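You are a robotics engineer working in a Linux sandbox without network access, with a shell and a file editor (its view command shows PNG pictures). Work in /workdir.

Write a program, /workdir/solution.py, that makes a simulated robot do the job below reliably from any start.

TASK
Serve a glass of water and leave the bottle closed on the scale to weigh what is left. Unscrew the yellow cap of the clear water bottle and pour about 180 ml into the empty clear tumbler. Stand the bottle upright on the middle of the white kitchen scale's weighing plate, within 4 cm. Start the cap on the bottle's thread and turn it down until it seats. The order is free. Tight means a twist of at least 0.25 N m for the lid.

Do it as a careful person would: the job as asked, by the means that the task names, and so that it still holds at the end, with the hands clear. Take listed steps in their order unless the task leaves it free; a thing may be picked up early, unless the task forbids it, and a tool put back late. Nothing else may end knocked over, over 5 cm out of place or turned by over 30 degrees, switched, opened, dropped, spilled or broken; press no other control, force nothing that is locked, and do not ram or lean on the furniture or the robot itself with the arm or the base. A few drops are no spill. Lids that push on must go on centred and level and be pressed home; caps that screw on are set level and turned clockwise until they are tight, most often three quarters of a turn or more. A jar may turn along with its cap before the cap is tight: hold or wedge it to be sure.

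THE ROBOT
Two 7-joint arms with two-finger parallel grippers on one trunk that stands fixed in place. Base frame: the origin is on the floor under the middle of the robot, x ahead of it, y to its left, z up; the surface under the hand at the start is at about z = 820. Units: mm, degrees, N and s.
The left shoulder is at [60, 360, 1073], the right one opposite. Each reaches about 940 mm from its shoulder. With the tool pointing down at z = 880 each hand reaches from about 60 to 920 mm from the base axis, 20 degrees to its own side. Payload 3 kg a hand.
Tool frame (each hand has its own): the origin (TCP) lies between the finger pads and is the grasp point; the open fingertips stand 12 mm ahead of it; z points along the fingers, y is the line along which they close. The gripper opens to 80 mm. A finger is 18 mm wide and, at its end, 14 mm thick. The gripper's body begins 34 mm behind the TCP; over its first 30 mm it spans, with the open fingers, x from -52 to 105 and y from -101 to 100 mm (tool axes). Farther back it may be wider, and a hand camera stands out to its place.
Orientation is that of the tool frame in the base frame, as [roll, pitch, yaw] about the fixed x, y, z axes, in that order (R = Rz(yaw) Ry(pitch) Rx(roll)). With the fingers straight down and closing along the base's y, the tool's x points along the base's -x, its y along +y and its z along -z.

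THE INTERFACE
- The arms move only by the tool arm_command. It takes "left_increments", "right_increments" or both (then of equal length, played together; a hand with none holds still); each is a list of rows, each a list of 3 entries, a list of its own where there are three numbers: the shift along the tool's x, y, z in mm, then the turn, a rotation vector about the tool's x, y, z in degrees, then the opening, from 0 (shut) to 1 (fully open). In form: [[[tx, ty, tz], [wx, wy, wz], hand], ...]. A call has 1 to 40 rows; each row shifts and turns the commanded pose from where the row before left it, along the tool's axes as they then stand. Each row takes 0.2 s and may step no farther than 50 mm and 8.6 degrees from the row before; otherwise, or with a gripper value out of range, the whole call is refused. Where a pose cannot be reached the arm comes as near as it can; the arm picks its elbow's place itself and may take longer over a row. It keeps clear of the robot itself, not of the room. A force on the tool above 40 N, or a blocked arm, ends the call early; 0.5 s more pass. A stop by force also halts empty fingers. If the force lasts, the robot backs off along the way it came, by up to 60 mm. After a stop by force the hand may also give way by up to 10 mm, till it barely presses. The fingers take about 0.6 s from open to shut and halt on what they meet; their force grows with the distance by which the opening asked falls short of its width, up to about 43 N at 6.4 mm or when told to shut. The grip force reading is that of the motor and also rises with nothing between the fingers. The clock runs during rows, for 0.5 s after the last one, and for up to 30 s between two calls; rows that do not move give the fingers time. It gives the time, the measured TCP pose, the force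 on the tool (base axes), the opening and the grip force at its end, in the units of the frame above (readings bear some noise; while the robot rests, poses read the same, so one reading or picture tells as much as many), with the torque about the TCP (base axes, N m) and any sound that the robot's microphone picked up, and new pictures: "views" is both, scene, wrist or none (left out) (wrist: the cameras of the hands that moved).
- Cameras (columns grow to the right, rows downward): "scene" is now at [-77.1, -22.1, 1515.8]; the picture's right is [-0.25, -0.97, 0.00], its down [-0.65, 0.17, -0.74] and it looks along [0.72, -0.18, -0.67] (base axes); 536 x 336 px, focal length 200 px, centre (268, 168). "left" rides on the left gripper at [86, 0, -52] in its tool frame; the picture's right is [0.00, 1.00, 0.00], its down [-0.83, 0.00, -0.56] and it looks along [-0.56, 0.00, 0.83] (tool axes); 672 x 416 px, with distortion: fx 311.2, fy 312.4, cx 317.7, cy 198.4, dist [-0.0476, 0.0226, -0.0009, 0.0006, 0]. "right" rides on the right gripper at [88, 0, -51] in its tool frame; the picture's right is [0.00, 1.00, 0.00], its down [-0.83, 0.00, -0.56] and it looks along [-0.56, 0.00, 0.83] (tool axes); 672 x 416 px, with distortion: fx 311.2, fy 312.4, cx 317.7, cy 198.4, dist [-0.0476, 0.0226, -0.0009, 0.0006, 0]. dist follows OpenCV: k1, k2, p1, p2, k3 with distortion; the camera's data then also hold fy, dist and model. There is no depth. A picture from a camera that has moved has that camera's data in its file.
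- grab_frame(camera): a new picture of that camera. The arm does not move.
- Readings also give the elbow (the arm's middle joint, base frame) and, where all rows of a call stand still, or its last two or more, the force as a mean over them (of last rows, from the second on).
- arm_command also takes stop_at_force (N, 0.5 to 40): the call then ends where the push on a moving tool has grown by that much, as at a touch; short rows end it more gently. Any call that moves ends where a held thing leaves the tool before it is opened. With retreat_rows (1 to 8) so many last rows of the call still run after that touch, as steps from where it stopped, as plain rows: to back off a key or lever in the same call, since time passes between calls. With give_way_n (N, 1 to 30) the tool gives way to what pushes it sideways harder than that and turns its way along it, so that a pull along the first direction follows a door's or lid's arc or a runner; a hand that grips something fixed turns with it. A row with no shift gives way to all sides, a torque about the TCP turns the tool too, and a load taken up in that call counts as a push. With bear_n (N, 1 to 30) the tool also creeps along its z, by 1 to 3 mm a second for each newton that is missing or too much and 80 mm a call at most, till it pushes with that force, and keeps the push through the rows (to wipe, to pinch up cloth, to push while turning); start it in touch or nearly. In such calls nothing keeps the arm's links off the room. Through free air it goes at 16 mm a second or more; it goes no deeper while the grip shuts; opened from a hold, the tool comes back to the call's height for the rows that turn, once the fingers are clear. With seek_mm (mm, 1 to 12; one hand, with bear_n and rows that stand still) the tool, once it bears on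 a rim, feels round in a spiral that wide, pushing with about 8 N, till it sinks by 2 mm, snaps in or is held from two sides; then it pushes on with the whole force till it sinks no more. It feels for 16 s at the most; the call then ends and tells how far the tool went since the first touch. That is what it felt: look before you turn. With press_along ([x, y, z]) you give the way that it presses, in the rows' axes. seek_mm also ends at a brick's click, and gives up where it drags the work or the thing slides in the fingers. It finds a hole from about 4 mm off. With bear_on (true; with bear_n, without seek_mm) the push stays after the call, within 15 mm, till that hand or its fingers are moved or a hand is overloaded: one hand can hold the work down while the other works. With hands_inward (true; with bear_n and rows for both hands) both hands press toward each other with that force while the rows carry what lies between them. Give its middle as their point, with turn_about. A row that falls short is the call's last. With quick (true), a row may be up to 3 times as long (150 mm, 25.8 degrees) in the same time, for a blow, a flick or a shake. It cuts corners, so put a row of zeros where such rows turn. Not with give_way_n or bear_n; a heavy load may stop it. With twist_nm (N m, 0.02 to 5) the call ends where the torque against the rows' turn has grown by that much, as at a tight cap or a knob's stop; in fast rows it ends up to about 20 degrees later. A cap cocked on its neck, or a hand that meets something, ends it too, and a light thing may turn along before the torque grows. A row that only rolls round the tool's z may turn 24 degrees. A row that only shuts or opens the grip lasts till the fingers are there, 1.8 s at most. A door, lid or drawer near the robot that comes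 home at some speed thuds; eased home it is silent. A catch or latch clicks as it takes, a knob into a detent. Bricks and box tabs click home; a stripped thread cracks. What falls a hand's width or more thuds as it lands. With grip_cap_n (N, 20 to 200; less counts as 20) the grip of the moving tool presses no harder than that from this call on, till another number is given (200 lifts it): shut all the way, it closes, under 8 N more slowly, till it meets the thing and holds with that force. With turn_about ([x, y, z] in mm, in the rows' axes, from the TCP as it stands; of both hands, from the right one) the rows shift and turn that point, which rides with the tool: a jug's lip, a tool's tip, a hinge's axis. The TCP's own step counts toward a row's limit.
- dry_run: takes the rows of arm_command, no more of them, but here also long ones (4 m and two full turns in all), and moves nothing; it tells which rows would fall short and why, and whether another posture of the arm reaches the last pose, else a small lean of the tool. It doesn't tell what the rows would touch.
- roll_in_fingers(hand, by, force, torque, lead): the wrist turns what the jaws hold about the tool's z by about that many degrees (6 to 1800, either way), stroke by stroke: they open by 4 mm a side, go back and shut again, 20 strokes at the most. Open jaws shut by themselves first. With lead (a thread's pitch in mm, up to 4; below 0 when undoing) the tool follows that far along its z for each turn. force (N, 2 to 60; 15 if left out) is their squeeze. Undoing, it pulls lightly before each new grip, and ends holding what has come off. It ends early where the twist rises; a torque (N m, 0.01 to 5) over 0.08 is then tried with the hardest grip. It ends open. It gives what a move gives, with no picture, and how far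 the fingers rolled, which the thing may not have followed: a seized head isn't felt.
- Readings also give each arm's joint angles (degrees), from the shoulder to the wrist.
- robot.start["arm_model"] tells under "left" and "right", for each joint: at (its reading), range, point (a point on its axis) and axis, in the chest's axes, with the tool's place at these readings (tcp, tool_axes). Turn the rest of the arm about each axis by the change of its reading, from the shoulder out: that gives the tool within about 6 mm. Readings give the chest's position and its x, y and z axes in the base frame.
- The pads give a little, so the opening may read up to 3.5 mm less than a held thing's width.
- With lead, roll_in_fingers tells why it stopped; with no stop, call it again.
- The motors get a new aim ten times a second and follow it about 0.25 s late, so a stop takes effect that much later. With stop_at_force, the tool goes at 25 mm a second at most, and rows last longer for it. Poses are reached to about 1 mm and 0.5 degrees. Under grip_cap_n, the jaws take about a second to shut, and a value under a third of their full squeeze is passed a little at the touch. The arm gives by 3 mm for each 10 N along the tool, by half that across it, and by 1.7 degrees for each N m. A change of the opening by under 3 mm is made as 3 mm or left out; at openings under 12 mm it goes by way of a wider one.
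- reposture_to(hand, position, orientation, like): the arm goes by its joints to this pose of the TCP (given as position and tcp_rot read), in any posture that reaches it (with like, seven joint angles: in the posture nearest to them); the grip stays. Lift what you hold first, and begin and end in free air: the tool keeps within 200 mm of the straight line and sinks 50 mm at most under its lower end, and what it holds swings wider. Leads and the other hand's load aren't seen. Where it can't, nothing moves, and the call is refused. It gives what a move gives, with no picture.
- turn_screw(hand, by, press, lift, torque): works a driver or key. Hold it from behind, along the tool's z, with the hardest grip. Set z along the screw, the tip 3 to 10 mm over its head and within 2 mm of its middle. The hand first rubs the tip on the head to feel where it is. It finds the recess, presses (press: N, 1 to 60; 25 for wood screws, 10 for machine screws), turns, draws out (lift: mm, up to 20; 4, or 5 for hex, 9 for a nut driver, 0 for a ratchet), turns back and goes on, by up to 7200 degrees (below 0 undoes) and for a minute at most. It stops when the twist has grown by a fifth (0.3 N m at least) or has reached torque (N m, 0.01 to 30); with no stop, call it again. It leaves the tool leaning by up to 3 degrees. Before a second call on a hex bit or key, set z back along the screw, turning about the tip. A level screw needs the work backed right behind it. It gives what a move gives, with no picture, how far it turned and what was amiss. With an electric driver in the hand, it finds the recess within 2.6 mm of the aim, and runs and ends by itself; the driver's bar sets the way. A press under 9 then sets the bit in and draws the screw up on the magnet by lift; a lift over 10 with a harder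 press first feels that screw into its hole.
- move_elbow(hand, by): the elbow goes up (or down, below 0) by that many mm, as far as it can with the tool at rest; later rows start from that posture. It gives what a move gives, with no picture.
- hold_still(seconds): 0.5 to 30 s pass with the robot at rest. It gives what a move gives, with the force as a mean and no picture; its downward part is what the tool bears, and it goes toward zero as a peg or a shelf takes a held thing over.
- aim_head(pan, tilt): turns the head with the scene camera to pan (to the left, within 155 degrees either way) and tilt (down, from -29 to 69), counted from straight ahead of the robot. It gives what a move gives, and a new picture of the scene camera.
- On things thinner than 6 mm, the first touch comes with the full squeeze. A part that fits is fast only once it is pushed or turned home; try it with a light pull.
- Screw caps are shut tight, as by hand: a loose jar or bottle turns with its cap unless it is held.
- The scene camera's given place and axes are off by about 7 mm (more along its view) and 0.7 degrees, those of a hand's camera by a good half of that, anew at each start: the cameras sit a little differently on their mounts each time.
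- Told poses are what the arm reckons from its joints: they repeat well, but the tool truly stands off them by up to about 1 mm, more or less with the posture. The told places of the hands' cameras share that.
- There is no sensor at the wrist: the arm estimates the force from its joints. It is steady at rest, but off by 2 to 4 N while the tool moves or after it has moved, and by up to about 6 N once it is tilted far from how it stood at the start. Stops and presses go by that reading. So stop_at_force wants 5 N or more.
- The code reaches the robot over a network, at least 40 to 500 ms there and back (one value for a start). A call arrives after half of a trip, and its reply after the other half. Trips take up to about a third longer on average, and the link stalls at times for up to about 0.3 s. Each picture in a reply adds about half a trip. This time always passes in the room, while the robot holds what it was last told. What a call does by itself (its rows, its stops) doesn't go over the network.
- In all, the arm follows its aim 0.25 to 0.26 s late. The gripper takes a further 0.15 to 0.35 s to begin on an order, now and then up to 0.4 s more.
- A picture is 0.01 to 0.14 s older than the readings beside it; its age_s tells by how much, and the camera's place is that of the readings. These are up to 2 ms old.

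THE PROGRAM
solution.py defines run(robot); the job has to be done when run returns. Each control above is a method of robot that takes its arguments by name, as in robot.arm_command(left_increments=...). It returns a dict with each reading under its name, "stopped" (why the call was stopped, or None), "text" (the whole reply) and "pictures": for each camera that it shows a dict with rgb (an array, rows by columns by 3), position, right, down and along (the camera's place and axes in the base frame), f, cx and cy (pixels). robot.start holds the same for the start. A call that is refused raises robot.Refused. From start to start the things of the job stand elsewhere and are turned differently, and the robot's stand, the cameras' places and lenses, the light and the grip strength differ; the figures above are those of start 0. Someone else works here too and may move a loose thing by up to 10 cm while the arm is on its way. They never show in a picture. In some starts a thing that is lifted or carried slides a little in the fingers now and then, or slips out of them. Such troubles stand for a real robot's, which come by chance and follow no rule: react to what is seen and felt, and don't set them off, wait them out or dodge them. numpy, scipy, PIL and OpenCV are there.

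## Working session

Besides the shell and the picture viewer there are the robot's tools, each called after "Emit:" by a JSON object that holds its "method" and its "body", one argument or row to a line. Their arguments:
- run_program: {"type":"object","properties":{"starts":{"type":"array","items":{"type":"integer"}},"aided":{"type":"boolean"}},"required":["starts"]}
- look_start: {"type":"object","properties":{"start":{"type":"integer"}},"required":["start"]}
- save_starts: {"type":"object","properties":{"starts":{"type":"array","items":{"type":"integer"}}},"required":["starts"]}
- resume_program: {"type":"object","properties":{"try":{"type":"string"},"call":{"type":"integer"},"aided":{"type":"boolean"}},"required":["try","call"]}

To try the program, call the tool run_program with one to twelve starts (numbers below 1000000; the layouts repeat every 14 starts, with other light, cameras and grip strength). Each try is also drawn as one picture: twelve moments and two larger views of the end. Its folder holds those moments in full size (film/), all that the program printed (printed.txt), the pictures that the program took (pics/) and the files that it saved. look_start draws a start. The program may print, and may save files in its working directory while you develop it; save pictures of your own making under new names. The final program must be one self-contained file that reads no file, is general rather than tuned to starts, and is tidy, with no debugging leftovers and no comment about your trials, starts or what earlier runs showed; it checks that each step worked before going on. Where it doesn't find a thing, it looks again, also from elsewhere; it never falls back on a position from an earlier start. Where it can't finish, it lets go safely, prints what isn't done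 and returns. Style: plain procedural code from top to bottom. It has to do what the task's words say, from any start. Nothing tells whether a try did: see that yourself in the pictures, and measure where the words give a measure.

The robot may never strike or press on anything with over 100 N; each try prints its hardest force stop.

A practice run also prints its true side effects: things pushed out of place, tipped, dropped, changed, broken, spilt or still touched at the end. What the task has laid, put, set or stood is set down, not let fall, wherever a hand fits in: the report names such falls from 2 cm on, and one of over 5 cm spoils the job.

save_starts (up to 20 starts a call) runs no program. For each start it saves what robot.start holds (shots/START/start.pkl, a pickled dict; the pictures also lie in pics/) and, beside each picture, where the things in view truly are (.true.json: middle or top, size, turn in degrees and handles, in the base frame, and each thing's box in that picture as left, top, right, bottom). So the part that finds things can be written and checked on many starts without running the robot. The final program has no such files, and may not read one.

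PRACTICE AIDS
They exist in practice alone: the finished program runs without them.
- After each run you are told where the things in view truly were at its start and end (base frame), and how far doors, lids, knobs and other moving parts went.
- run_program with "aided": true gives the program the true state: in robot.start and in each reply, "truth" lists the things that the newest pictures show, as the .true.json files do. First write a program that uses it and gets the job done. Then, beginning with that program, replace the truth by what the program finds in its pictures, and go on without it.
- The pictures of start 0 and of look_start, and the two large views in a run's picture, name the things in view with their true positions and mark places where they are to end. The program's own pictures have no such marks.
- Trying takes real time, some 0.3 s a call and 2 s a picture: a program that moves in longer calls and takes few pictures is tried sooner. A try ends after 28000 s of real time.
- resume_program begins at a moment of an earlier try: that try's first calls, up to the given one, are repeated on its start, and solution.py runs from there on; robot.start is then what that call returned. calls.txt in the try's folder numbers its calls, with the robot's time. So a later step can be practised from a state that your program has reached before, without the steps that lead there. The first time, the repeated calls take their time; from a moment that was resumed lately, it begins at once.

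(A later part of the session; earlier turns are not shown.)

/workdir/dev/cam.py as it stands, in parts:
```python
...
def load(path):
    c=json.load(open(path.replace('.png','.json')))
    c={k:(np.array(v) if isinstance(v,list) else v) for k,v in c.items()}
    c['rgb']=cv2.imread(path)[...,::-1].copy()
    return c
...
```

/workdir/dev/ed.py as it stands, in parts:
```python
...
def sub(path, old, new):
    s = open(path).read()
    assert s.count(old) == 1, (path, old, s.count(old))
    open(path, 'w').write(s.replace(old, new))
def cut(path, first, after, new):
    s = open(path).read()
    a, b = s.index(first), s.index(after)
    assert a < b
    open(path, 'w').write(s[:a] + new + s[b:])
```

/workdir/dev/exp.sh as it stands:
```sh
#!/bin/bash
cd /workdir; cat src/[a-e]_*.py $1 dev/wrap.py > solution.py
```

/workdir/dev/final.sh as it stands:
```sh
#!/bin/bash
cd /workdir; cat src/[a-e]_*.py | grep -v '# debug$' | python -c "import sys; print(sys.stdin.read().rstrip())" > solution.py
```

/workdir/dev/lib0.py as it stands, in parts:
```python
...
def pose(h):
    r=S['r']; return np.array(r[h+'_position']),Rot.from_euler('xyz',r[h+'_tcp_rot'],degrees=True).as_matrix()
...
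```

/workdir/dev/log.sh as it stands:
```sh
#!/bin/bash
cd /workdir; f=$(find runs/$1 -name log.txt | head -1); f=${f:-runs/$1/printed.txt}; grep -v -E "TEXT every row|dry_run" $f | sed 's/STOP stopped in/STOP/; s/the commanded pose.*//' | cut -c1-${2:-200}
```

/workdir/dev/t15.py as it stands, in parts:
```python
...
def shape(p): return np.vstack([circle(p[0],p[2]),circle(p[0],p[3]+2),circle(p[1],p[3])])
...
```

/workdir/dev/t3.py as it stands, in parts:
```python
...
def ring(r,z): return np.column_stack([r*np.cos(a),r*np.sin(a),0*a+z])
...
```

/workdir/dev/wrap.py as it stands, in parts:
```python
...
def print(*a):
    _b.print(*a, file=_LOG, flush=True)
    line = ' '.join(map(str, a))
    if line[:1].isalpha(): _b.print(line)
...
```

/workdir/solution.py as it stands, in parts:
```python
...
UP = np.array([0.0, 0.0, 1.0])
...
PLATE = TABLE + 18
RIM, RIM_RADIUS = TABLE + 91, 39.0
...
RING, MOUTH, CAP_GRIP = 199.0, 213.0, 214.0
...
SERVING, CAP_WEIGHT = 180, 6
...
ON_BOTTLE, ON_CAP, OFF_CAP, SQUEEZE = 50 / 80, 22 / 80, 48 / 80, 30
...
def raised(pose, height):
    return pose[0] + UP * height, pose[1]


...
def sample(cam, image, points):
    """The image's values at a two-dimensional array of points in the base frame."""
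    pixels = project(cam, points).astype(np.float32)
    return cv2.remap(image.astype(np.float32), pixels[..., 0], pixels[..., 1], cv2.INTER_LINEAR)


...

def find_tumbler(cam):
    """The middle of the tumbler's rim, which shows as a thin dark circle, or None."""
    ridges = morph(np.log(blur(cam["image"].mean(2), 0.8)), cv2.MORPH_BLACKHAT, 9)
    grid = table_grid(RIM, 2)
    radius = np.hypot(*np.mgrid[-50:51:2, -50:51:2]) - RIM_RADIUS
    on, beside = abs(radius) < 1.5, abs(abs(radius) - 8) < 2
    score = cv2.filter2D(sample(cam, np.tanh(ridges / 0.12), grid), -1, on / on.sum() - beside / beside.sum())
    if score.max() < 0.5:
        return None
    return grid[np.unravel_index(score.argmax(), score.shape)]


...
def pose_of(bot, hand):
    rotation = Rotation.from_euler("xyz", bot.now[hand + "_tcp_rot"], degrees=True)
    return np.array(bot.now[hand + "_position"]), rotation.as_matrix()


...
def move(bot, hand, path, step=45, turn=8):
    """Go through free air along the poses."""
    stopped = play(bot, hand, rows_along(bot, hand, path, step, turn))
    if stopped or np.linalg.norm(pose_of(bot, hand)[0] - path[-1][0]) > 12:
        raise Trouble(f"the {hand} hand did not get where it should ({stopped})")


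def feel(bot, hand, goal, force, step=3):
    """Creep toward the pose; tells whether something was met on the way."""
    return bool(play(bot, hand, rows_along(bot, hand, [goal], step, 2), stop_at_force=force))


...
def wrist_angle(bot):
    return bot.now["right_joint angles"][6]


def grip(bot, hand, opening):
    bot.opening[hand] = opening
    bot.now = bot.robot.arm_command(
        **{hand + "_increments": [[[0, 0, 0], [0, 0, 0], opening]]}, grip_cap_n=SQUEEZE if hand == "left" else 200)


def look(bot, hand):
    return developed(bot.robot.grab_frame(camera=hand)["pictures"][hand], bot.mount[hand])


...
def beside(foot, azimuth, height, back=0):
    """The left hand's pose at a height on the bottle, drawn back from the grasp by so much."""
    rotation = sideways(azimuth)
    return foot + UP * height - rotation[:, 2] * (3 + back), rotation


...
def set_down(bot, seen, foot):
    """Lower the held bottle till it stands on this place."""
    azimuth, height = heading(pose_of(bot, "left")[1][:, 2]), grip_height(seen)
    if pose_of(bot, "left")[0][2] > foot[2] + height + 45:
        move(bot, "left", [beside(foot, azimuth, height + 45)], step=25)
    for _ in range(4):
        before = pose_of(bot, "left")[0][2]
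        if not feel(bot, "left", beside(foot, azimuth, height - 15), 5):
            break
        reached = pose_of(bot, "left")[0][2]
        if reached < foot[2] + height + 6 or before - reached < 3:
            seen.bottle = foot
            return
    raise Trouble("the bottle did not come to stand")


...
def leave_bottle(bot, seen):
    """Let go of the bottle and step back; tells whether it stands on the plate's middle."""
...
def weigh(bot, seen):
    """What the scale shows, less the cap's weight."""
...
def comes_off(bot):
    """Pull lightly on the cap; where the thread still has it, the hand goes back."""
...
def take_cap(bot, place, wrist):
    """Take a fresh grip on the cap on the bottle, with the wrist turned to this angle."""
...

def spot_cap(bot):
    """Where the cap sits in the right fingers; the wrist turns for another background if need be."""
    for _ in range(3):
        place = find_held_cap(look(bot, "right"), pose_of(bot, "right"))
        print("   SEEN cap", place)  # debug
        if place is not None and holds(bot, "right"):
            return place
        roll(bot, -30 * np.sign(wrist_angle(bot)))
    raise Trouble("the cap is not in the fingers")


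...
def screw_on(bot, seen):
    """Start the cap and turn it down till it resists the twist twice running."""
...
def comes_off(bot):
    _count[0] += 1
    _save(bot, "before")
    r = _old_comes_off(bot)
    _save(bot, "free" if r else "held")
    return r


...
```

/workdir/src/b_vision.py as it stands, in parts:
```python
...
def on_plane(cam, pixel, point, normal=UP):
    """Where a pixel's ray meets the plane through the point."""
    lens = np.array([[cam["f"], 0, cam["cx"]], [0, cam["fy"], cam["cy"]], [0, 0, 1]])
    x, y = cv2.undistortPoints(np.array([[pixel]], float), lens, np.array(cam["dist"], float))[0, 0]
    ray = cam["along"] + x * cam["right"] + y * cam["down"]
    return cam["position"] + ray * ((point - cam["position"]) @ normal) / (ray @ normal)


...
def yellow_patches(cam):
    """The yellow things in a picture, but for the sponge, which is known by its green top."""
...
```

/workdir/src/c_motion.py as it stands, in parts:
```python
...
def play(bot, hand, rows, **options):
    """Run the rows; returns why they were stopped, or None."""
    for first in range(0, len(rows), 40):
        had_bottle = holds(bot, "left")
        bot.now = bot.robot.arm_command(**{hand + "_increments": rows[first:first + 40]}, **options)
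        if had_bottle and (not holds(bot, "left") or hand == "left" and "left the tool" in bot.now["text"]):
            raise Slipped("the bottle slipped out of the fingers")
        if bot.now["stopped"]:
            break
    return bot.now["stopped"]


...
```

View /workdir/dev/pull.png

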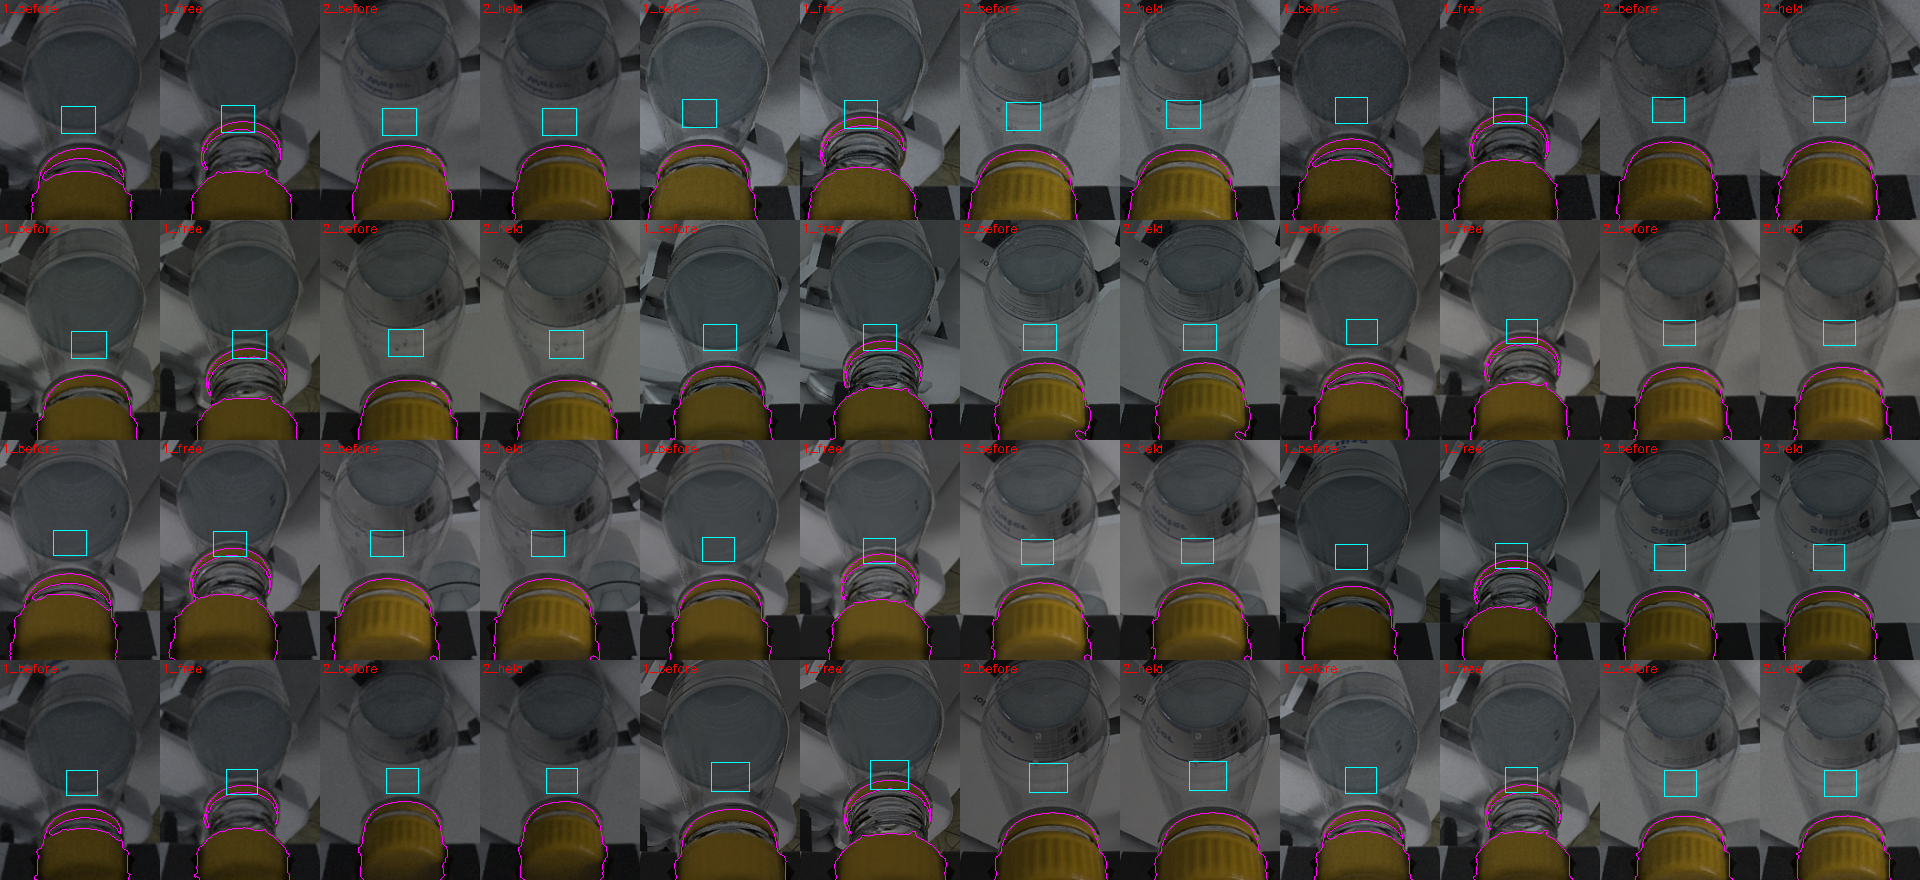

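```bash
cd /workdir; cat > dev/t41.py <<'EOF'
import glob, pickle, sys
exec(open('dev/final_v1.py').read())
def yellow_end(cam, pose):
    ends = []
    for patch in yellow_patches(cam):
        p = (on_plane(cam, patch[patch[:, 1].argmin()], pose[0] + 15 * pose[1][:, 0], pose[1][:, 0]) - pose[0]) @ pose[1]
        ends.append(p[1:].round(1).tolist())
    return ends
for d in sorted(glob.glob('runs/037_*')):
    print(d, [(f.split('/')[-1][5:-4], yellow_end(*pickle.load(open(f, 'rb')))) for f in sorted(glob.glob(d + '/pull_*.pkl'))])
EOF
python dev/t41.py; grep -n "def comes_off" -A10 src/e_steps.py; grep -n "def find_held_cap" -B3 src/b_vision.py; cat dev/ed.py; dev/log.sh 037_start304 | head -48
```

```text
runs/037_start12770 [('1_before', [[-0.4, 19.9], [333.0, 347.5]]), ('1_free', [[8.1, 11.2], [0.3, 33.1], [-71.5, -17.7]]), ('2_before', [[-0.2, 22.6], [13.9, -7.4]]), ('2_held', [[0.0, 22.4]])]
runs/037_start276058 [('1_before', [[-0.4, 19.0]]), ('1_free', [[-2.0, 10.9], [-1.3, 32.5], [117.9, 96.0], [81.1, 51.7], [274.3, 235.2]]), ('2_before', [[-2.0, 18.4]]), ('2_held', [[-1.9, 17.6]])]
runs/037_start300 [('1_before', [[-0.3, 19.9], [113.2, 90.0], [136.8, 104.0], [248.3, 205.1], [183.9, 146.6]]), ('1_free', [[-2.5, 10.6], [-2.8, 32.0], [114.2, 95.6], [172.7, 154.0], [79.1, 56.6], [251.4, 274.3], [141.1, 109.1], [264.7, 234.2]]), ('2_before', [[0.7, 18.1]]), ('2_held', [[-0.7, 17.8]])]
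runs/037_start301 [('1_before', [[-2.0, 19.5], [111.8, 99.1], [197.7, 161.9], [100.8, 77.6]]), ('1_free', [[5.2, 10.9], [-2.0, 32.2], [118.8, 108.7], [-73.6, -19.5], [203.6, 171.8]]), ('2_before', [[-2.9, 16.6]]), ('2_held', [[-2.6, 17.2]])]
runs/037_start302 [('1_before', [[-1.7, 19.3], [-58.2, -22.1]]), ('1_free', [[-3.5, 10.7], [-58.4, -20.9], [-0.1, 32.9]]), ('2_before', [[1.6, 21.5]]), ('2_held', [[1.4, 21.3]])]
runs/037_start303 [('1_before', [[0.5, 17.7], [-74.8, -25.7], [191.3, 166.5], [86.6, 50.5], [124.4, 87.6], [126.9, 96.2]]), ('1_free', [[-3.0, 8.6], [-75.3, -24.8], [1.5, 31.5], [392.2, 445.8]]), ('2_before', [[-0.9, 16.0]]), ('2_held', [[-0.9, 16.0]])]
runs/037_start304 [('1_before', [[-1.0, 18.7], [101.0, 74.1]]), ('1_free', [[-1.8, 31.8], [105.9, 76.9], [147.8, 125.9], [-18.8, -28.2]]), ('2_before', [[-0.8, 16.5]]), ('2_held', [[-0.7, 16.7]])]
runs/037_start305 [('1_before', [[0.6, 18.4]]), ('1_free', [[-1.0, 10.0], [0.4, 32.7], [-69.8, -26.4]]), ('2_before', [[0.3, 18.0]]), ('2_held', [[0.4, 17.6]])]
runs/037_start306 [('1_before', [[-2.3, 19.0], [133.1, 110.6], [184.5, 164.3], [227.0, 181.5], [285.5, 292.8]]), ('1_free', [[-2.5, 9.8], [-2.1, 31.7], [-70.6, -21.3]]), ('2_before', [[-2.0, 17.0]]), ('2_held', [[-1.6, 16.8]])]
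runs/037_start307 [('1_before', [[-1.9, 20.1], [136.0, 111.8], [261.9, 219.9], [95.9, 63.0], [-75.9, -26.3], [166.6, 128.9], [281.3, 243.3]]), ('1_free', [[0.3, 11.4], [-79.9, -22.1], [-2.2, 32.4], [330.6, 368.4], [265.5, 225.8]]), ('2_before', [[-1.7, 23.2], [583.1, 521.3]]), ('2_held', [[-0.9, 23.1], [526.8, 464.7]])]
runs/037_start350019 [('1_before', [[-2.3, 19.5], [96.5, 84.4]]), ('1_free', [[5.5, 10.5], [-2.2, 31.7], [91.3, 81.0]]), ('2_before', [[0.4, 18.6]]), ('2_held', [[0.2, 17.8]])]
runs/037_start58213 [('1_before', [[-0.4, 18.8], [-73.2, -25.5]]), ('1_free', [[7.1, 9.8], [-76.6, -21.5], [-0.4, 31.9], [141.5, 106.4]]), ('2_before', [[-2.3, 17.4]]), ('2_held', [[2.4, 17.8]])]
322:def comes_off(bot):
323-    """Pull lightly on the cap; where the thread still has it, the hand goes back."""
324-    start = pose_of(bot, "right")
325-    if not feel(bot, "right", raised(start, 14), 8):
326-        return True
327-    move(bot, "right", [start])
328-    return False
329-
330-
331-def take_cap(bot, place, wrist):
332-    """Take a fresh grip on the cap on the bottle, with the wrist turned to this angle."""
136-    return None
137-
138-
139:def find_held_cap(cam, pose):
A, B, C, D, E = ('/workdir/src/' + n for n in ('a_head.py', 'b_vision.py', 'c_motion.py', 'd_plan.py', 'e_steps.py'))
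def sub(path, old, new):
    s = open(path).read()
    assert s.count(old) == 1, (path, old, s.count(old))
    open(path, 'w').write(s.replace(old, new))
def cut(path, first, after, new):
    s = open(path).read()
    a, b = s.index(first), s.index(after)
    assert a < b
    open(path, 'w').write(s[:a] + new + s[b:])
   MOUNT {'left': [-0.56, -0.71, -10.1, -0.0, -0.25, -0.58], 'right': [3.45, 5.02, 1.92, -0.08, 0.05, -0.09]}
  1 arm R 6  t2.0 w2 p[587.7 -61.8 1248.1] e[-179.7 12.1 -134.8] F[-1.0 -0.1 0.4] M[-0.05 -0.08 0.0] g[80.0 80.0] q7 -17.1
  2 reposture_to L   t5.5 w4 p[560.4 210.0 1180.5] e[179.9 -75.1 20.1] F[0.3 1.0 0.9] M[-0.19 0.34 0.27] g[80.0 80.0] q7 -61.7
  3 grab_frame L  
  4 grab_frame R  
   SEEN [761.9 105.2 820. ] [830. -26. 911.] [ 746.5 -179.7  838. ] [ 848.  457. 1025.]
   CHOSE (np.float64(8.045267427198944), 115.0) 53.9
  6 arm L 5  t9.5 w11 p[688.7 95.2 1074.6] e[143.7 -89.7 44.7] F[-1.2 1.3 0.7] M[-0.23 0.32 0.27] g[80.0 80.0] q7 -32.9
  7 grab_frame L  
   SEEN glass too None
  8 grab_frame R  
   SEEN glass too [826. -34. 911.]
   SEEN bottle [759.8 103.2 820. ]
  9 arm L 2  t12.1 w15 p[687.6 92.9 989.9] e[1.5 -89.8 -173.8] F[-0.1 1.9 1.0] M[-0.26 0.32 0.28] g[80.0 80.0] q7 -25.5
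 10 grab_frame L  
   SEEN glass too [828. -30. 911.]
   SEEN bottle [759.3 103.2 820. ]
 11 arm L 2  t14.0 w18 p[697.2 95.1 935.0] e[-7.1 -89.8 -165.1] F[-0.2 0.2 0.9] M[-0.18 0.32 0.41] g[80.0 80.0] q7 -21.9
 12 arm L 3  t15.4 w19 p[756.7 103.0 934.6] e[-143.9 -89.7 -27.8] F[-1.3 0.3 -0.1] M[-0.3 0.24 0.43] g[80.0 80.0] q7 -24.1
 13 arm L 1 {'grip_cap_n': 30} t17.3 w21 p[757.0 102.6 934.7] e[175.0 -89.8 13.1] F[-0.5 -0.9 1.0] M[-0.32 0.27 0.35] g[60.1 80.0] q7 -23.8
 14 arm L 2  t18.6 w23 p[756.3 103.4 946.3] e[-172.9 -89.6 1.0] F[0.0 0.9 -6.0] M[-0.25 0.18 0.19] g[59.3 80.0] q7 -24.5
 15 arm L 5  t20.6 w26 p[757.0 101.6 1064.3] e[-98.7 -90.0 -73.2] F[1.4 0.9 -4.6] M[-0.24 0.3 0.32] g[59.3 80.0] q7 -32.9
 17 arm R 7  t23.4 w30 p[755.1 -76.7 1270.9] e[179.9 36.7 -91.5] F[-1.6 1.2 2.0] M[-0.2 -0.25 -0.23] g[59.3 80.0] q7 -69.5
 18 grab_frame R  
   SEEN bottle's neck [98.5 -0.   4.1]
 20 arm R 8  t26.8 w35 p[584.8 -361.5 1214.5] e[-179.9 3.9 -108.1] F[-0.3 -0.2 -0.5] M[-0.02 -0.01 -0.24] g[59.3 80.0] q7 -74.6
 21 grab_frame R  
   SEEN glass too [828. -34. 911.]
   CHOSE (array([ 746.5, -179.7,  838. ]), np.float64(-10.173831141728222)) 37.2
 23 arm L 9  t30.5 w42 p[744.0 -179.4 1063.9] e[-152.3 -89.8 -37.8] F[0.8 1.0 -4.4] M[-0.28 0.31 0.27] g[59.3 80.0] q7 -47.5
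 25 grab_frame R  
   SEEN scale (array([ 644.5, -178.5,  838. ]), array([[ 1.,  0.,  0.],
       [-0.,  1.,  0.],
       [ 0.,  0.,  1.]]))
 26 arm L 3  t33.2 w48 p[743.6 -179.4 997.3] e[-27.4 -89.8 -162.8] F[1.0 0.3 -3.8] M[-0.31 0.35 0.43] g[59.3 80.0] q7 -41.5
 27 arm L 20 {'stop_at_force': 5} t37.5 w55 p[744.2 -179.6 952.4] e[-56.3 -89.8 -133.4] F[2.2 0.7 -2.4] M[-0.24 0.38 0.41] g[59.3 80.0] q7 -39.1
      STOP row 17 (left hand): the force on the tool changed by as much as was asked; 
 28 arm L 1 {'grip_cap_n': 30} t39.0 w57 p[744.1 -179.6 952.6] e[-48.2 -89.9 -141.5] F[1.7 0.0 0.0] M[-0.44 0.27 0.36] g[80.0 80.0] q7 -39.1
 29 arm L 2  t40.4 w58 p[719.4 -174.5 952.8] e[-40.0 -89.9 -149.7] F[2.5 1.1 -0.2] M[-0.21 0.29 0.21] g[80.0 80.0] q7 -36.6
 31 arm R 3  t42.2 w60 p[683.6 -348.9 1240.7] e[179.8 19.0 -110.1] F[-0.7 1.4 0.5] M[-0.19 -0.23 -0.23] g[80.0 80.0] q7 -76.3
 32 grab_frame R  
   SEEN bottle [ 748.7 -178.5  838. ]
 33 arm L 2  t44.1 w63 p[685.1 -168.7 952.7] e[132.4 -90.0 37.9] F[1.2 1.6 0.8] M[-0.3 0.38 0.26] g[80.0 80.0] q7 -34.2
 34 arm L 4  t45.8 w64 p[568.7 -147.5 993.3] e[122.7 -90.0 47.5] F[0.9 0.1 -0.5] M[-0.3 0.27 0.39] g[80.0 80.0] q7 -31.9
 36 grab_frame R  
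   SEEN bottle [ 748.5 -179.   838. ]
 37 grab_frame L  
   OFF 6.300411477127116
```

```bash
cd /workdir; dev/log.sh 037_start304 190 | grep -n -B14 -A26 "slipped out"; tr '\n' ';' < runs/030_start276058/calls.txt | sed 's/arm_command/arm/g; s/grab_frame/pic/g' | cut -c600-2600
```

```text
76- 57 arm R 7  t74.6 w119 p[748.2 -176.0 1052.6] e[180.0 -0.3 115.5] F[-0.4 -0.8 0.3] M[-0.16 -0.08 -0.16] g[58.9 30.4] q7 76.1
77- 58 arm R 23  t80.1 w139 p[748.5 -175.2 1054.8] e[179.9 -0.1 25.8] F[0.7 -2.9 3.6] M[-0.04 0.14 -0.17] g[58.9 30.4] q7 -182.6
78- 59 grab_frame R  
79- 60 arm R 5 {'stop_at_force': 8} t82.5 w147 p[748.0 -174.9 1068.1] e[-180.0 -0.1 25.4] F[-0.1 -0.2 0.2] M[-0.11 0.03 -0.32] g[58.9 30.4] q7 -182.4
80- 61 grab_frame R  
81- 62 arm R 1  t84.1 w153 p[748.2 -175.1 1083.1] e[-180.0 0.0 25.3] F[1.2 -1.3 -0.1] M[0.06 0.11 -0.04] g[58.9 30.4] q7 -182.6
82- 63 grab_frame R  
83-   SEEN cap [-1.2 -0.  -2.1]
84- 64 arm R 2  t86.1 w161 p[748.0 -175.6 1118.3] e[-180.0 0.0 25.3] F[-0.1 -0.6 -0.5] M[0.08 0.07 -0.1] g[58.9 30.4] q7 -183.0
85- 65 arm R 6  t88.5 w170 p[748.4 -175.9 1118.6] e[179.9 0.4 -102.3] F[0.3 -0.1 0.6] M[-0.17 0.11 -0.13] g[58.9 30.4] q7 -60.2
86- 67 arm R 6  t91.1 w180 p[584.4 -355.4 1215.3] e[179.9 3.4 -107.7] F[0.1 0.5 0.5] M[-0.1 -0.01 -0.3] g[58.9 30.4] q7 -73.9
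87- 68 arm L 2  t92.4 w184 p[743.6 -174.0 944.1] e[-154.8 -90.0 -35.4] F[0.6 1.5 -4.9] M[-0.22 0.28 0.27] g[58.9 30.4] q7 -37.2
88- 69 arm L 4  t94.0 w188 p[744.0 -174.9 1040.8] e[-157.1 -90.0 -32.9] F[-0.3 0.7 -1.0] M[-0.33 0.28 0.27] g[55.0 30.4] q7 -43.6
89-      STOP row 4 (left hand): the held thing left the tool; 
90:The bottle slipped out of the fingers; looking for it.
91- 70 arm L 1 {'grip_cap_n': 30} t95.4 w191 p[744.3 -174.7 1040.6] e[11.9 -90.0 158.0] F[0.2 0.9 -1.4] M[-0.35 0.21 0.28] g[79.6 30.4] q7 -43.4
92- 71 arm L 4  t97.1 w194 p[685.4 -163.8 1040.7] e[22.1 -89.9 147.8] F[1.0 0.5 0.5] M[-0.26 0.36 0.32] g[79.6 30.4] q7 -38.7
93-   CHOSE (np.float64(-10.02603123358768), 95.0) 72.8
94- 73 arm L 2  t99.0 w197 p[671.5 -162.4 1092.9] e[13.9 -90.0 156.0] F[-0.3 0.3 -0.2] M[-0.23 0.29 0.3] g[79.6 30.4] q7 -42.7
95- 74 grab_frame L  
96-   SEEN glass too None
97- 75 grab_frame R  
98-   SEEN glass too None
99-   SEEN bottle [ 742.7 -166.6  838. ]
100- 76 arm L 2  t101.6 w203 p[670.8 -153.9 1008.5] e[-161.5 -90.0 -28.6] F[-0.2 0.2 0.9] M[-0.29 0.42 0.43] g[79.6 30.4] q7 -34.8
101- 77 grab_frame L  
102-   SEEN glass too [822. -28. 911.]
103-   SEEN bottle [ 743.  -166.1  838. ]
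104- 78 arm L 3  t103.7 w208 p[681.0 -155.1 933.2] e[19.0 -90.0 150.8] F[0.5 1.4 0.2] M[-0.32 0.38 0.24] g[79.6 30.4] q7 -30.3
105- 79 arm L 3  t105.2 w211 p[739.4 -165.1 932.5] e[106.2 -90.0 64.2] F[0.5 2.3 -0.7] M[-0.41 0.08 0.11] g[79.6 30.4] q7 -34.8
106- 80 arm L 1 {'grip_cap_n': 30} t107.1 w216 p[739.2 -165.1 932.5] e[4.2 -90.0 166.1] F[0.9 0.6 -0.1] M[-0.36 0.29 0.29] g[58.9 30.4] q7 -34.6
107- 81 arm L 2  t108.3 w220 p[740.0 -165.1 942.8] e[23.0 -90.0 147.3] F[1.1 1.7 -5.9] M[-0.33 0.18 0.14] g[58.9 30.4] q7 -35.4
108- 82 arm L 5  t110.4 w226 p[739.7 -164.8 1044.6] e[-90.1 -90.0 -99.5] F[0.5 0.5 -5.5] M[-0.28 0.08 0.32] g[58.9 30.4] q7 -42.6
109- 84 arm R 5  t112.6 w234 p[684.7 -334.8 1272.2] e[179.9 36.6 -108.8] F[-0.3 1.1 1.2] M[-0.2 0.03 -0.24] g[58.9 30.4] q7 -83.8
110- 85 grab_frame R  
111-   SEEN bottle's neck [116.1  -0.    5. ]
112-   CHOSE 9.475805486773027 28.9
113- 87 arm L 9  t116.3 w246 p[798.7 95.5 1046.4] e[146.0 -89.8 43.4] F[1.7 0.2 -3.4] M[-0.24 0.39 0.4] g[58.9 30.4] q7 -33.6
114-      TEXT right hand would fall short: row 1 (row 1: the arm is stretched; short by 35.0 mm and 2.0 degrees; no clear posture reaches the last pose from here; it does with the tool turned b
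115- 90 arm R 6  t119.1 w254 p[725.9 -86.8 1274.2] e[-179.7 38.2 -113.8] F[-0.6 0.6 1.2] M[-0.15 0.04 -0.25] g[58.9 30.4] q7 -57.6
116- 91 grab_frame R  
42 53.9 s pic;43 55.5 s arm;44 55.9 s pic;45 56.6 s pic;46 58.7 s arm;47 60.4 s arm;48 62.5 s arm;49 64.6 s arm;50 65.0 s pic;51 68.1 s arm;52 68.5 s pic;53 69.8 s arm;54 71.3 s arm;55 72.8 s arm;56 74.0 s arm;57 75.5 s arm;58 77.8 s arm;59 83.3 s arm;60 85.2 s arm;61 86.3 s arm;62 86.7 s pic;63 88.4 s arm;64 90.5 s arm;65 90.9 s dry_run;66 93.3 s arm;67 94.6 s arm;68 96.5 s arm;69 98.2 s arm;70 99.9 s arm;71 100.4 s dry_run;72 101.7 s arm;73 102.1 s pic;74 102.8 s pic;75 104.5 s arm;76 104.9 s pic;77 105.5 s pic;78 107.5 s arm;79 109.2 s arm;80 111.5 s arm;81 112.8 s arm;82 114.7 s arm;83 115.1 s dry_run;84 117.2 s arm;85 117.5 s pic;86 118.3 s dry_run;87 122.0 s arm;88 122.4 s dry_run;89 122.8 s dry_run;90 125.5 s arm;91 125.9 s pic;92 126.5 s dry_run;93 127.0 s dry_run;94 128.5 s arm;95 128.9 s pic;96 132.6 s arm;97 133.0 s dry_run;98 133.4 s dry_run;99 133.8 s pic;100 136.6 s arm;101 144.1 s arm;102 145.4 s arm;103 148.7 s arm;104 150.2 s arm;105 154.1 s arm;106 154.5 s dry_run;107 157.8 s arm;108 158.2 s pic;109 159.4 s dry_run;110 162.7 s arm;111 163.1 s dry_run;112 163.5 s pic;113 165.5 s arm;114 169.5 s arm;115 171.0 s arm;116 172.3 s arm;117 172.7 s dry_run;118 174.9 s arm;119 175.3 s pic;120 176.9 s arm;121 178.6 s arm;122 179.0 s dry_run;123 180.8 s arm;124 181.2 s pic;125 181.9 s pic;126 182.7 s pic;127 183.7 s dry_run;128 185.4 s arm;129 185.8 s pic;130 186.4 s pic;131 188.0 s arm;132 188.4 s pic;133 189.1 s pic;134 190.8 s arm;135 192.3 s arm;136 194.4 s arm;137 196.6 s arm;138 196.9 s pic;139 199.9 s arm;140 200.3 s pic;141 200.9 s pic;142 202.3 s arm;143 205.0 s arm;144 206.1 s arm;145 211.4 s arm;146 213.3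 s arm;147 214.9 s arm;148 221.5 s arm;149 223.2 s arm;150 224.5 s arm;151 225.8 s arm;152 227.9 s arm;153 228.3 s dry_run;154 231.4 s arm;155 232.7 s arm;156 234.0 s arm;157 234.4 s dry_run;158 236.7 s arm;159 237.1 s pic;160 238.6 s arm;161 240.3 s arm;162 240.7 s dry_run;163 241.1 s pic;164 241.7 s pic;165 242.5 s pic;
```

View /workdir/runs/030_start276058/film.png

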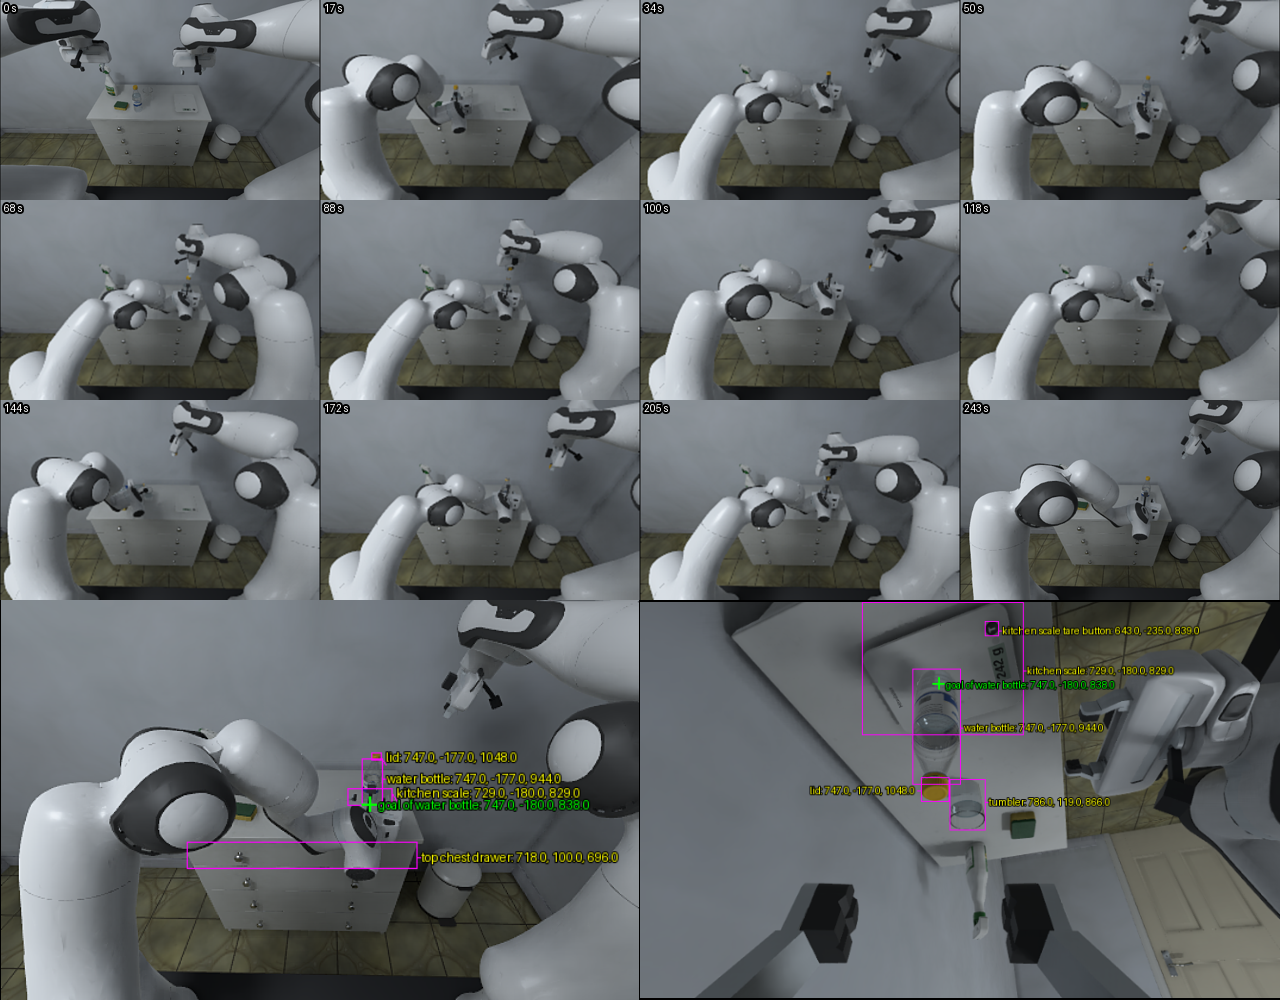

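```bash
cd /workdir; python - <<'EOF'
exec(open('dev/ed.py').read())
sub(B, '''def find_tumbler(cam):''', '''def find_gap(cam, pose):
    """How much bare neck shows between the cap in the right fingers and the bottle's ring."""
    line = np.array([[15, 0, z] for z in np.arange(0, 50, 0.5)])
    yellow = np.zeros(cam["image"].shape[:2])
    for patch in yellow_patches(cam):
        yellow[patch[:, 1], patch[:, 0]] = 1
    on_yellow = sample(cam, yellow, pose[0] + line[None] @ pose[1].T)[0] > 0.5
    return np.diff(line[on_yellow, 2]).max(initial=0)


def find_tumbler(cam):''')
cut(E, 'def comes_off(bot):', 'def take_cap(bot', '')
sub(E, '''def spot_cap(bot):''', '''def comes_off(bot):
    """Pull lightly on the cap and see whether it leaves the neck; if not, the hand goes back.

    Where the bottle or the cap has slid in the fingers instead, both hands take a fresh grip.
    """
    start, opening = pose_of(bot, "right"), bot.opening["left"]
    resisted = feel(bot, "right", raised(start, 14), 8)
    pulled = pose_of(bot, "right")
    if not resisted and find_gap(look(bot, "right"), pulled) > 10:
        return True
    if pulled[0][2] < start[0][2] + 6:
        move(bot, "right", [start])
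    else:
        print("PULL slid", pulled[0][2] - start[0][2])  # debug
        grip(bot, "left", 1)
        feel(bot, "right", start, 8)
        grip(bot, "left", opening)
        take_cap(bot, start[0], wrist_angle(bot))
    return False


def spot_cap(bot):''')
sub(E, 'beside(foot, azimuth, height - 15), 5)', 'beside(foot, azimuth, height - 25), 5)')
EOF
dev/final.sh; cat > dev/t42.py <<'EOF'
import glob, pickle, sys
exec(open('solution.py').read())
for d in sorted(glob.glob('runs/037_*')):
    print(d, [(f.split('/')[-1][5:-4], float(find_gap(*pickle.load(open(f, 'rb'))))) for f in sorted(glob.glob(d + '/pull_*.pkl'))])
EOF
python dev/t42.py
cat > dev/x_probe.py <<'EOF'


def run(robot):
    bot = SimpleNamespace(robot=robot, now=robot.start, opening={"left": ON_BOTTLE, "right": ON_CAP},
                          mount={"left": np.zeros(6), "right": np.zeros(6)})
    seen = SimpleNamespace(bottle=np.array([748.4, -126, PLATE]), mouth=np.array([118., 0, 3]), cap=None, open=False,
                           glass=np.array([837., 129, RIM]), scale=(np.array([644., -130, PLATE]), np.eye(3)), spray=None)
    def fake(bot, seen):
        print("Comes off:", comes_off(bot))
        return seen.bottle + UP * CAP_GRIP, np.zeros(3)
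    globals()["start_cap"] = fake
    screw_on(bot, seen)
    print("Stands:", leave_bottle(bot, seen), weigh(bot, seen) + CAP_WEIGHT)
EOF
dev/exp.sh dev/x_probe.py
```

```text
runs/037_start12770 [('1_before', 5.0), ('1_free', 18.5), ('2_before', 3.0), ('2_held', 3.0)]
runs/037_start276058 [('1_before', 4.0), ('1_free', 17.5), ('2_before', 3.0), ('2_held', 2.5)]
runs/037_start300 [('1_before', 5.0), ('1_free', 18.0), ('2_before', 2.5), ('2_held', 2.5)]
runs/037_start301 [('1_before', 4.5), ('1_free', 17.5), ('2_before', 2.5), ('2_held', 2.5)]
runs/037_start302 [('1_before', 5.5), ('1_free', 18.5), ('2_before', 2.5), ('2_held', 3.0)]
runs/037_start303 [('1_before', 4.5), ('1_free', 18.5), ('2_before', 3.0), ('2_held', 3.0)]
runs/037_start304 [('1_before', 5.0), ('1_free', 18.0), ('2_before', 2.5), ('2_held', 2.5)]
runs/037_start305 [('1_before', 5.0), ('1_free', 18.0), ('2_before', 2.5), ('2_held', 2.5)]
runs/037_start306 [('1_before', 5.0), ('1_free', 18.5), ('2_before', 3.0), ('2_held', 3.0)]
runs/037_start307 [('1_before', 5.0), ('1_free', 17.5), ('2_before', 3.0), ('2_held', 2.5)]
runs/037_start350019 [('1_before', 5.0), ('1_free', 18.0), ('2_before', 2.5), ('2_held', 3.0)]
runs/037_start58213 [('1_before', 5.0), ('1_free', 18.0), ('2_before', 2.5), ('2_held', 2.5)]
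```

Emit:
{"method": "resume_program", "body": {
  "try": "030_start350019",
  "call": 127
}}

```text
start 350019: the program ran to its end; ended at 188 s after 27 calls; force stops 0; side effects: none; picture: runs/038_start350019/film.png
truly, at the start (base frame, mm): water bottle middle [706.0, 152.0, 926.0], turned 69.0 degrees; tumbler middle [837.0, 129.0, 866.0], turned -110.0 degrees; kitchen scale pan top [747.0, -130.0, 838.0], turned -90.0 degrees; lid middle [706.0, 152.0, 1030.0], turned 69.0 degrees; kitchen scale tare button middle [643.0, -185.0, 839.0], slid to -0.0 (shut 0.0, open 2.0); kitchen scale middle [729.0, -130.0, 829.0], turned -90.0 degrees
truly, at the end (base frame, mm): water bottle middle [748.0, -126.0, 944.0], turned 36.0 degrees; tumbler middle [837.0, 129.0, 866.0], turned -110.0 degrees; kitchen scale pan top [747.0, -130.0, 838.0], turned -90.0 degrees; kitchen scale tare button middle [643.0, -185.0, 839.0], slid to -0.0 (shut 0.0, open 2.0); lid middle [748.0, -126.0, 1048.0], turned 77.0 degrees; kitchen scale middle [729.0, -130.0, 829.0], turned -90.0 degrees; top chest drawer middle [718.0, 150.0, 696.0], slid to 0.0 (shut 0.0, open 343.0)
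truly, parts that move: kitchen scale tare button slides from 0 (shut) to 2 (open) mm: -0 at the start, -0 to -0 on the way, -0 at the end; top chest drawer slides from 0 (shut) to 343 (open) mm: 0 at the start, 0 to 0 on the way, 0 at the end
PULL slid 11.099999999999909
Comes off: False
Stands: True 250
```

```bash
cd /workdir; d=$(ls -d runs/*_start350019 | tail -1); dev/log.sh $(basename $d) 220
```

```text
  1 arm R 5 {'stop_at_force': 8} t156.4 w4 p[748.5 -126.2 1064.1] e[180.0 -0.2 -141.9] F[0.4 -0.6 -7.2] M[0.15 -0.14 0.09] g[58.8 30.6] q7 -21.2
  2 grab_frame R  
PULL slid 11.099999999999909
  3 arm L 1 {'grip_cap_n': 30} t157.9 w7 p[743.3 -126.4 932.6] e[103.7 -89.8 69.0] F[-1.9 -0.9 -1.1] M[0.04 -0.31 0.2] g[79.9 30.6] q7 -33.3
  4 arm R 5 {'stop_at_force': 8} t159.6 w10 p[748.0 -126.0 1053.7] e[-179.8 0.1 -141.9] F[-0.5 -0.9 -2.7] M[0.12 -0.34 -0.06] g[79.9 30.6] q7 -21.2
  5 arm L 1 {'grip_cap_n': 30} t161.5 w12 p[743.2 -126.3 932.5] e[133.2 -89.8 39.5] F[0.7 -1.4 -1.8] M[0.03 -0.39 0.2] g[58.8 30.6] q7 -33.4
  6 arm R 1 {'grip_cap_n': 200} t162.8 w14 p[747.9 -126.1 1053.9] e[-179.8 0.1 -141.9] F[-0.7 -0.6 -0.3] M[0.15 -0.33 -0.19] g[58.8 48.6] q7 -21.2
  7 arm R 1  t163.6 w15 p[749.3 -125.1 1052.4] e[-179.8 0.0 -141.9] F[-0.3 0.5 -0.2] M[0.0 -0.11 -0.09] g[58.8 48.6] q7 -21.1
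  8 arm R 1  t164.5 w16 p[749.3 -125.2 1052.4] e[-179.8 0.1 -141.9] F[-0.4 0.4 -0.3] M[0.0 -0.13 -0.09] g[58.8 48.6] q7 -21.1
  9 arm R 1 {'grip_cap_n': 200} t165.8 w18 p[749.3 -125.2 1052.4] e[-179.8 0.0 -141.9] F[-0.5 0.1 -0.1] M[0.03 -0.17 -0.06] g[58.8 30.6] q7 -21.1
Comes off: False
 10 arm R 31 {'twist_nm': 0.45 'turn_about': [0.0 0.0 0.0]} t171.6 w28 p[748.7 -126.1 1051.7] e[-179.9 0.0 124.8] F[-1.2 -0.9 1.2] M[-0.2 -0.27 -0.21] g[58.8 30.6] q7 67.6
      STOP row 24 (right hand): the torque grew by the amount asked; 
 11 arm R 10 {'twist_nm': 0.42 'turn_about': [0.0 0.0 0.0]} t173.0 w31 p[748.8 -125.8 1051.5] e[-179.8 0.1 122.7] F[-0.9 0.2 0.1] M[0.14 -0.28 -0.06] g[58.8 30.6] q7 69.7
      STOP row 4 (right hand): the torque grew by the amount asked; 
 12 arm R 1 {'grip_cap_n': 200} t174.2 w32 p[748.8 -125.8 1051.6] e[-179.8 0.1 122.7] F[-1.0 0.3 0.1] M[0.14 -0.28 -0.04] g[58.8 47.6] q7 69.7
 13 arm R 2  t176.1 w35 p[749.5 -126.0 1085.6] e[-179.8 0.1 122.7] F[-0.7 -0.3 -0.4] M[0.09 -0.34 -0.27] g[58.8 47.6] q7 70.1
 14 arm R 6  t178.0 w38 p[749.7 -125.4 1086.4] e[-179.9 -0.2 -111.6] F[-0.5 0.8 -0.5] M[0.11 -0.21 -0.18] g[58.8 47.6] q7 -49.9
 16 arm R 7  t180.2 w42 p[598.2 -314.4 1213.9] e[179.8 3.7 -103.7] F[0.3 -0.2 -1.4] M[-0.02 0.03 -0.08] g[58.8 47.6] q7 -72.9
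 17 arm L 1 {'grip_cap_n': 30} t181.5 w43 p[742.6 -125.4 932.1] e[-22.2 -90.0 -166.6] F[-0.4 0.9 -2.0] M[-0.02 -0.42 -0.19] g[79.9 47.6] q7 -32.0
 18 arm L 2  t182.6 w44 p[717.9 -122.0 932.6] e[-34.6 -90.0 -154.3] F[0.9 1.2 -3.4] M[0.13 -0.46 -0.15] g[79.9 47.6] q7 -30.3
 20 arm R 3  t184.2 w46 p[697.8 -299.3 1240.3] e[-180.0 18.8 -106.2] F[-0.4 0.3 -1.2] M[-0.02 -0.53 0.12] g[79.9 47.6] q7 -76.4
 21 grab_frame R  
   SEEN bottle [ 744.1 -127.8  838. ]
 22 arm L 2  t185.5 w48 p[683.1 -116.5 931.9] e[155.8 -90.0 15.3] F[0.0 -0.2 -1.7] M[0.23 -0.35 0.03] g[79.9 47.6] q7 -28.5
 23 arm L 4  t187.1 w49 p[564.0 -99.1 993.7] e[168.8 -90.0 2.4] F[-0.6 -0.3 -2.7] M[0.05 -0.57 0.0] g[79.9 47.6] q7 -28.7
 25 grab_frame R  
   SEEN bottle [ 744.1 -128.1  838. ]
 26 grab_frame L  
   OFF 4.906628029728376
 27 grab_frame L  
   OCR [2 5 0] [[95.0, 64.0], [96.0, 70.0], [96.0, 78.0]]
   WEIGHT 250
Stands: True 250
```

```bash
cd /workdir; dev/final.sh; diff dev/final_v1.py solution.py; cp solution.py dev/final_v2.py; python -m pyflakes solution.py 2>&1 | head
```

```text
291a292,301
> def find_gap(cam, pose):
>     """How much bare neck shows between the cap in the right fingers and the bottle's ring."""
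>     line = np.array([[15, 0, z] for z in np.arange(0, 50, 0.5)])
>     yellow = np.zeros(cam["image"].shape[:2])
>     for patch in yellow_patches(cam):
>         yellow[patch[:, 1], patch[:, 0]] = 1
>     on_yellow = sample(cam, yellow, pose[0] + line[None] @ pose[1].T)[0] > 0.5
>     return np.diff(line[on_yellow, 2]).max(initial=0)
> 
> 
658c668
<         if not feel(bot, "left", beside(foot, azimuth, height - 15), 5):
---
>         if not feel(bot, "left", beside(foot, azimuth, height - 25), 5):
816,824d825
< def comes_off(bot):
<     """Pull lightly on the cap; where the thread still has it, the hand goes back."""
<     start = pose_of(bot, "right")
<     if not feel(bot, "right", raised(start, 14), 8):
<         return True
<     move(bot, "right", [start])
<     return False
< 
< 
832a834,853
> 
> 
> def comes_off(bot):
>     """Pull lightly on the cap and see whether it leaves the neck; if not, the hand goes back.
> 
>     Where the bottle or the cap has slid in the fingers instead, both hands take a fresh grip.
>     """
>     start, opening = pose_of(bot, "right"), bot.opening["left"]
>     resisted = feel(bot, "right", raised(start, 14), 8)
>     pulled = pose_of(bot, "right")
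>     if not resisted and find_gap(look(bot, "right"), pulled) > 10:
>         return True
>     if pulled[0][2] < start[0][2] + 6:
>         move(bot, "right", [start])
>     else:
>         grip(bot, "left", 1)
>         feel(bot, "right", start, 8)
>         grip(bot, "left", opening)
>         take_cap(bot, start[0], wrist_angle(bot))
>     return False
python3.13: No module named pyflakes
```

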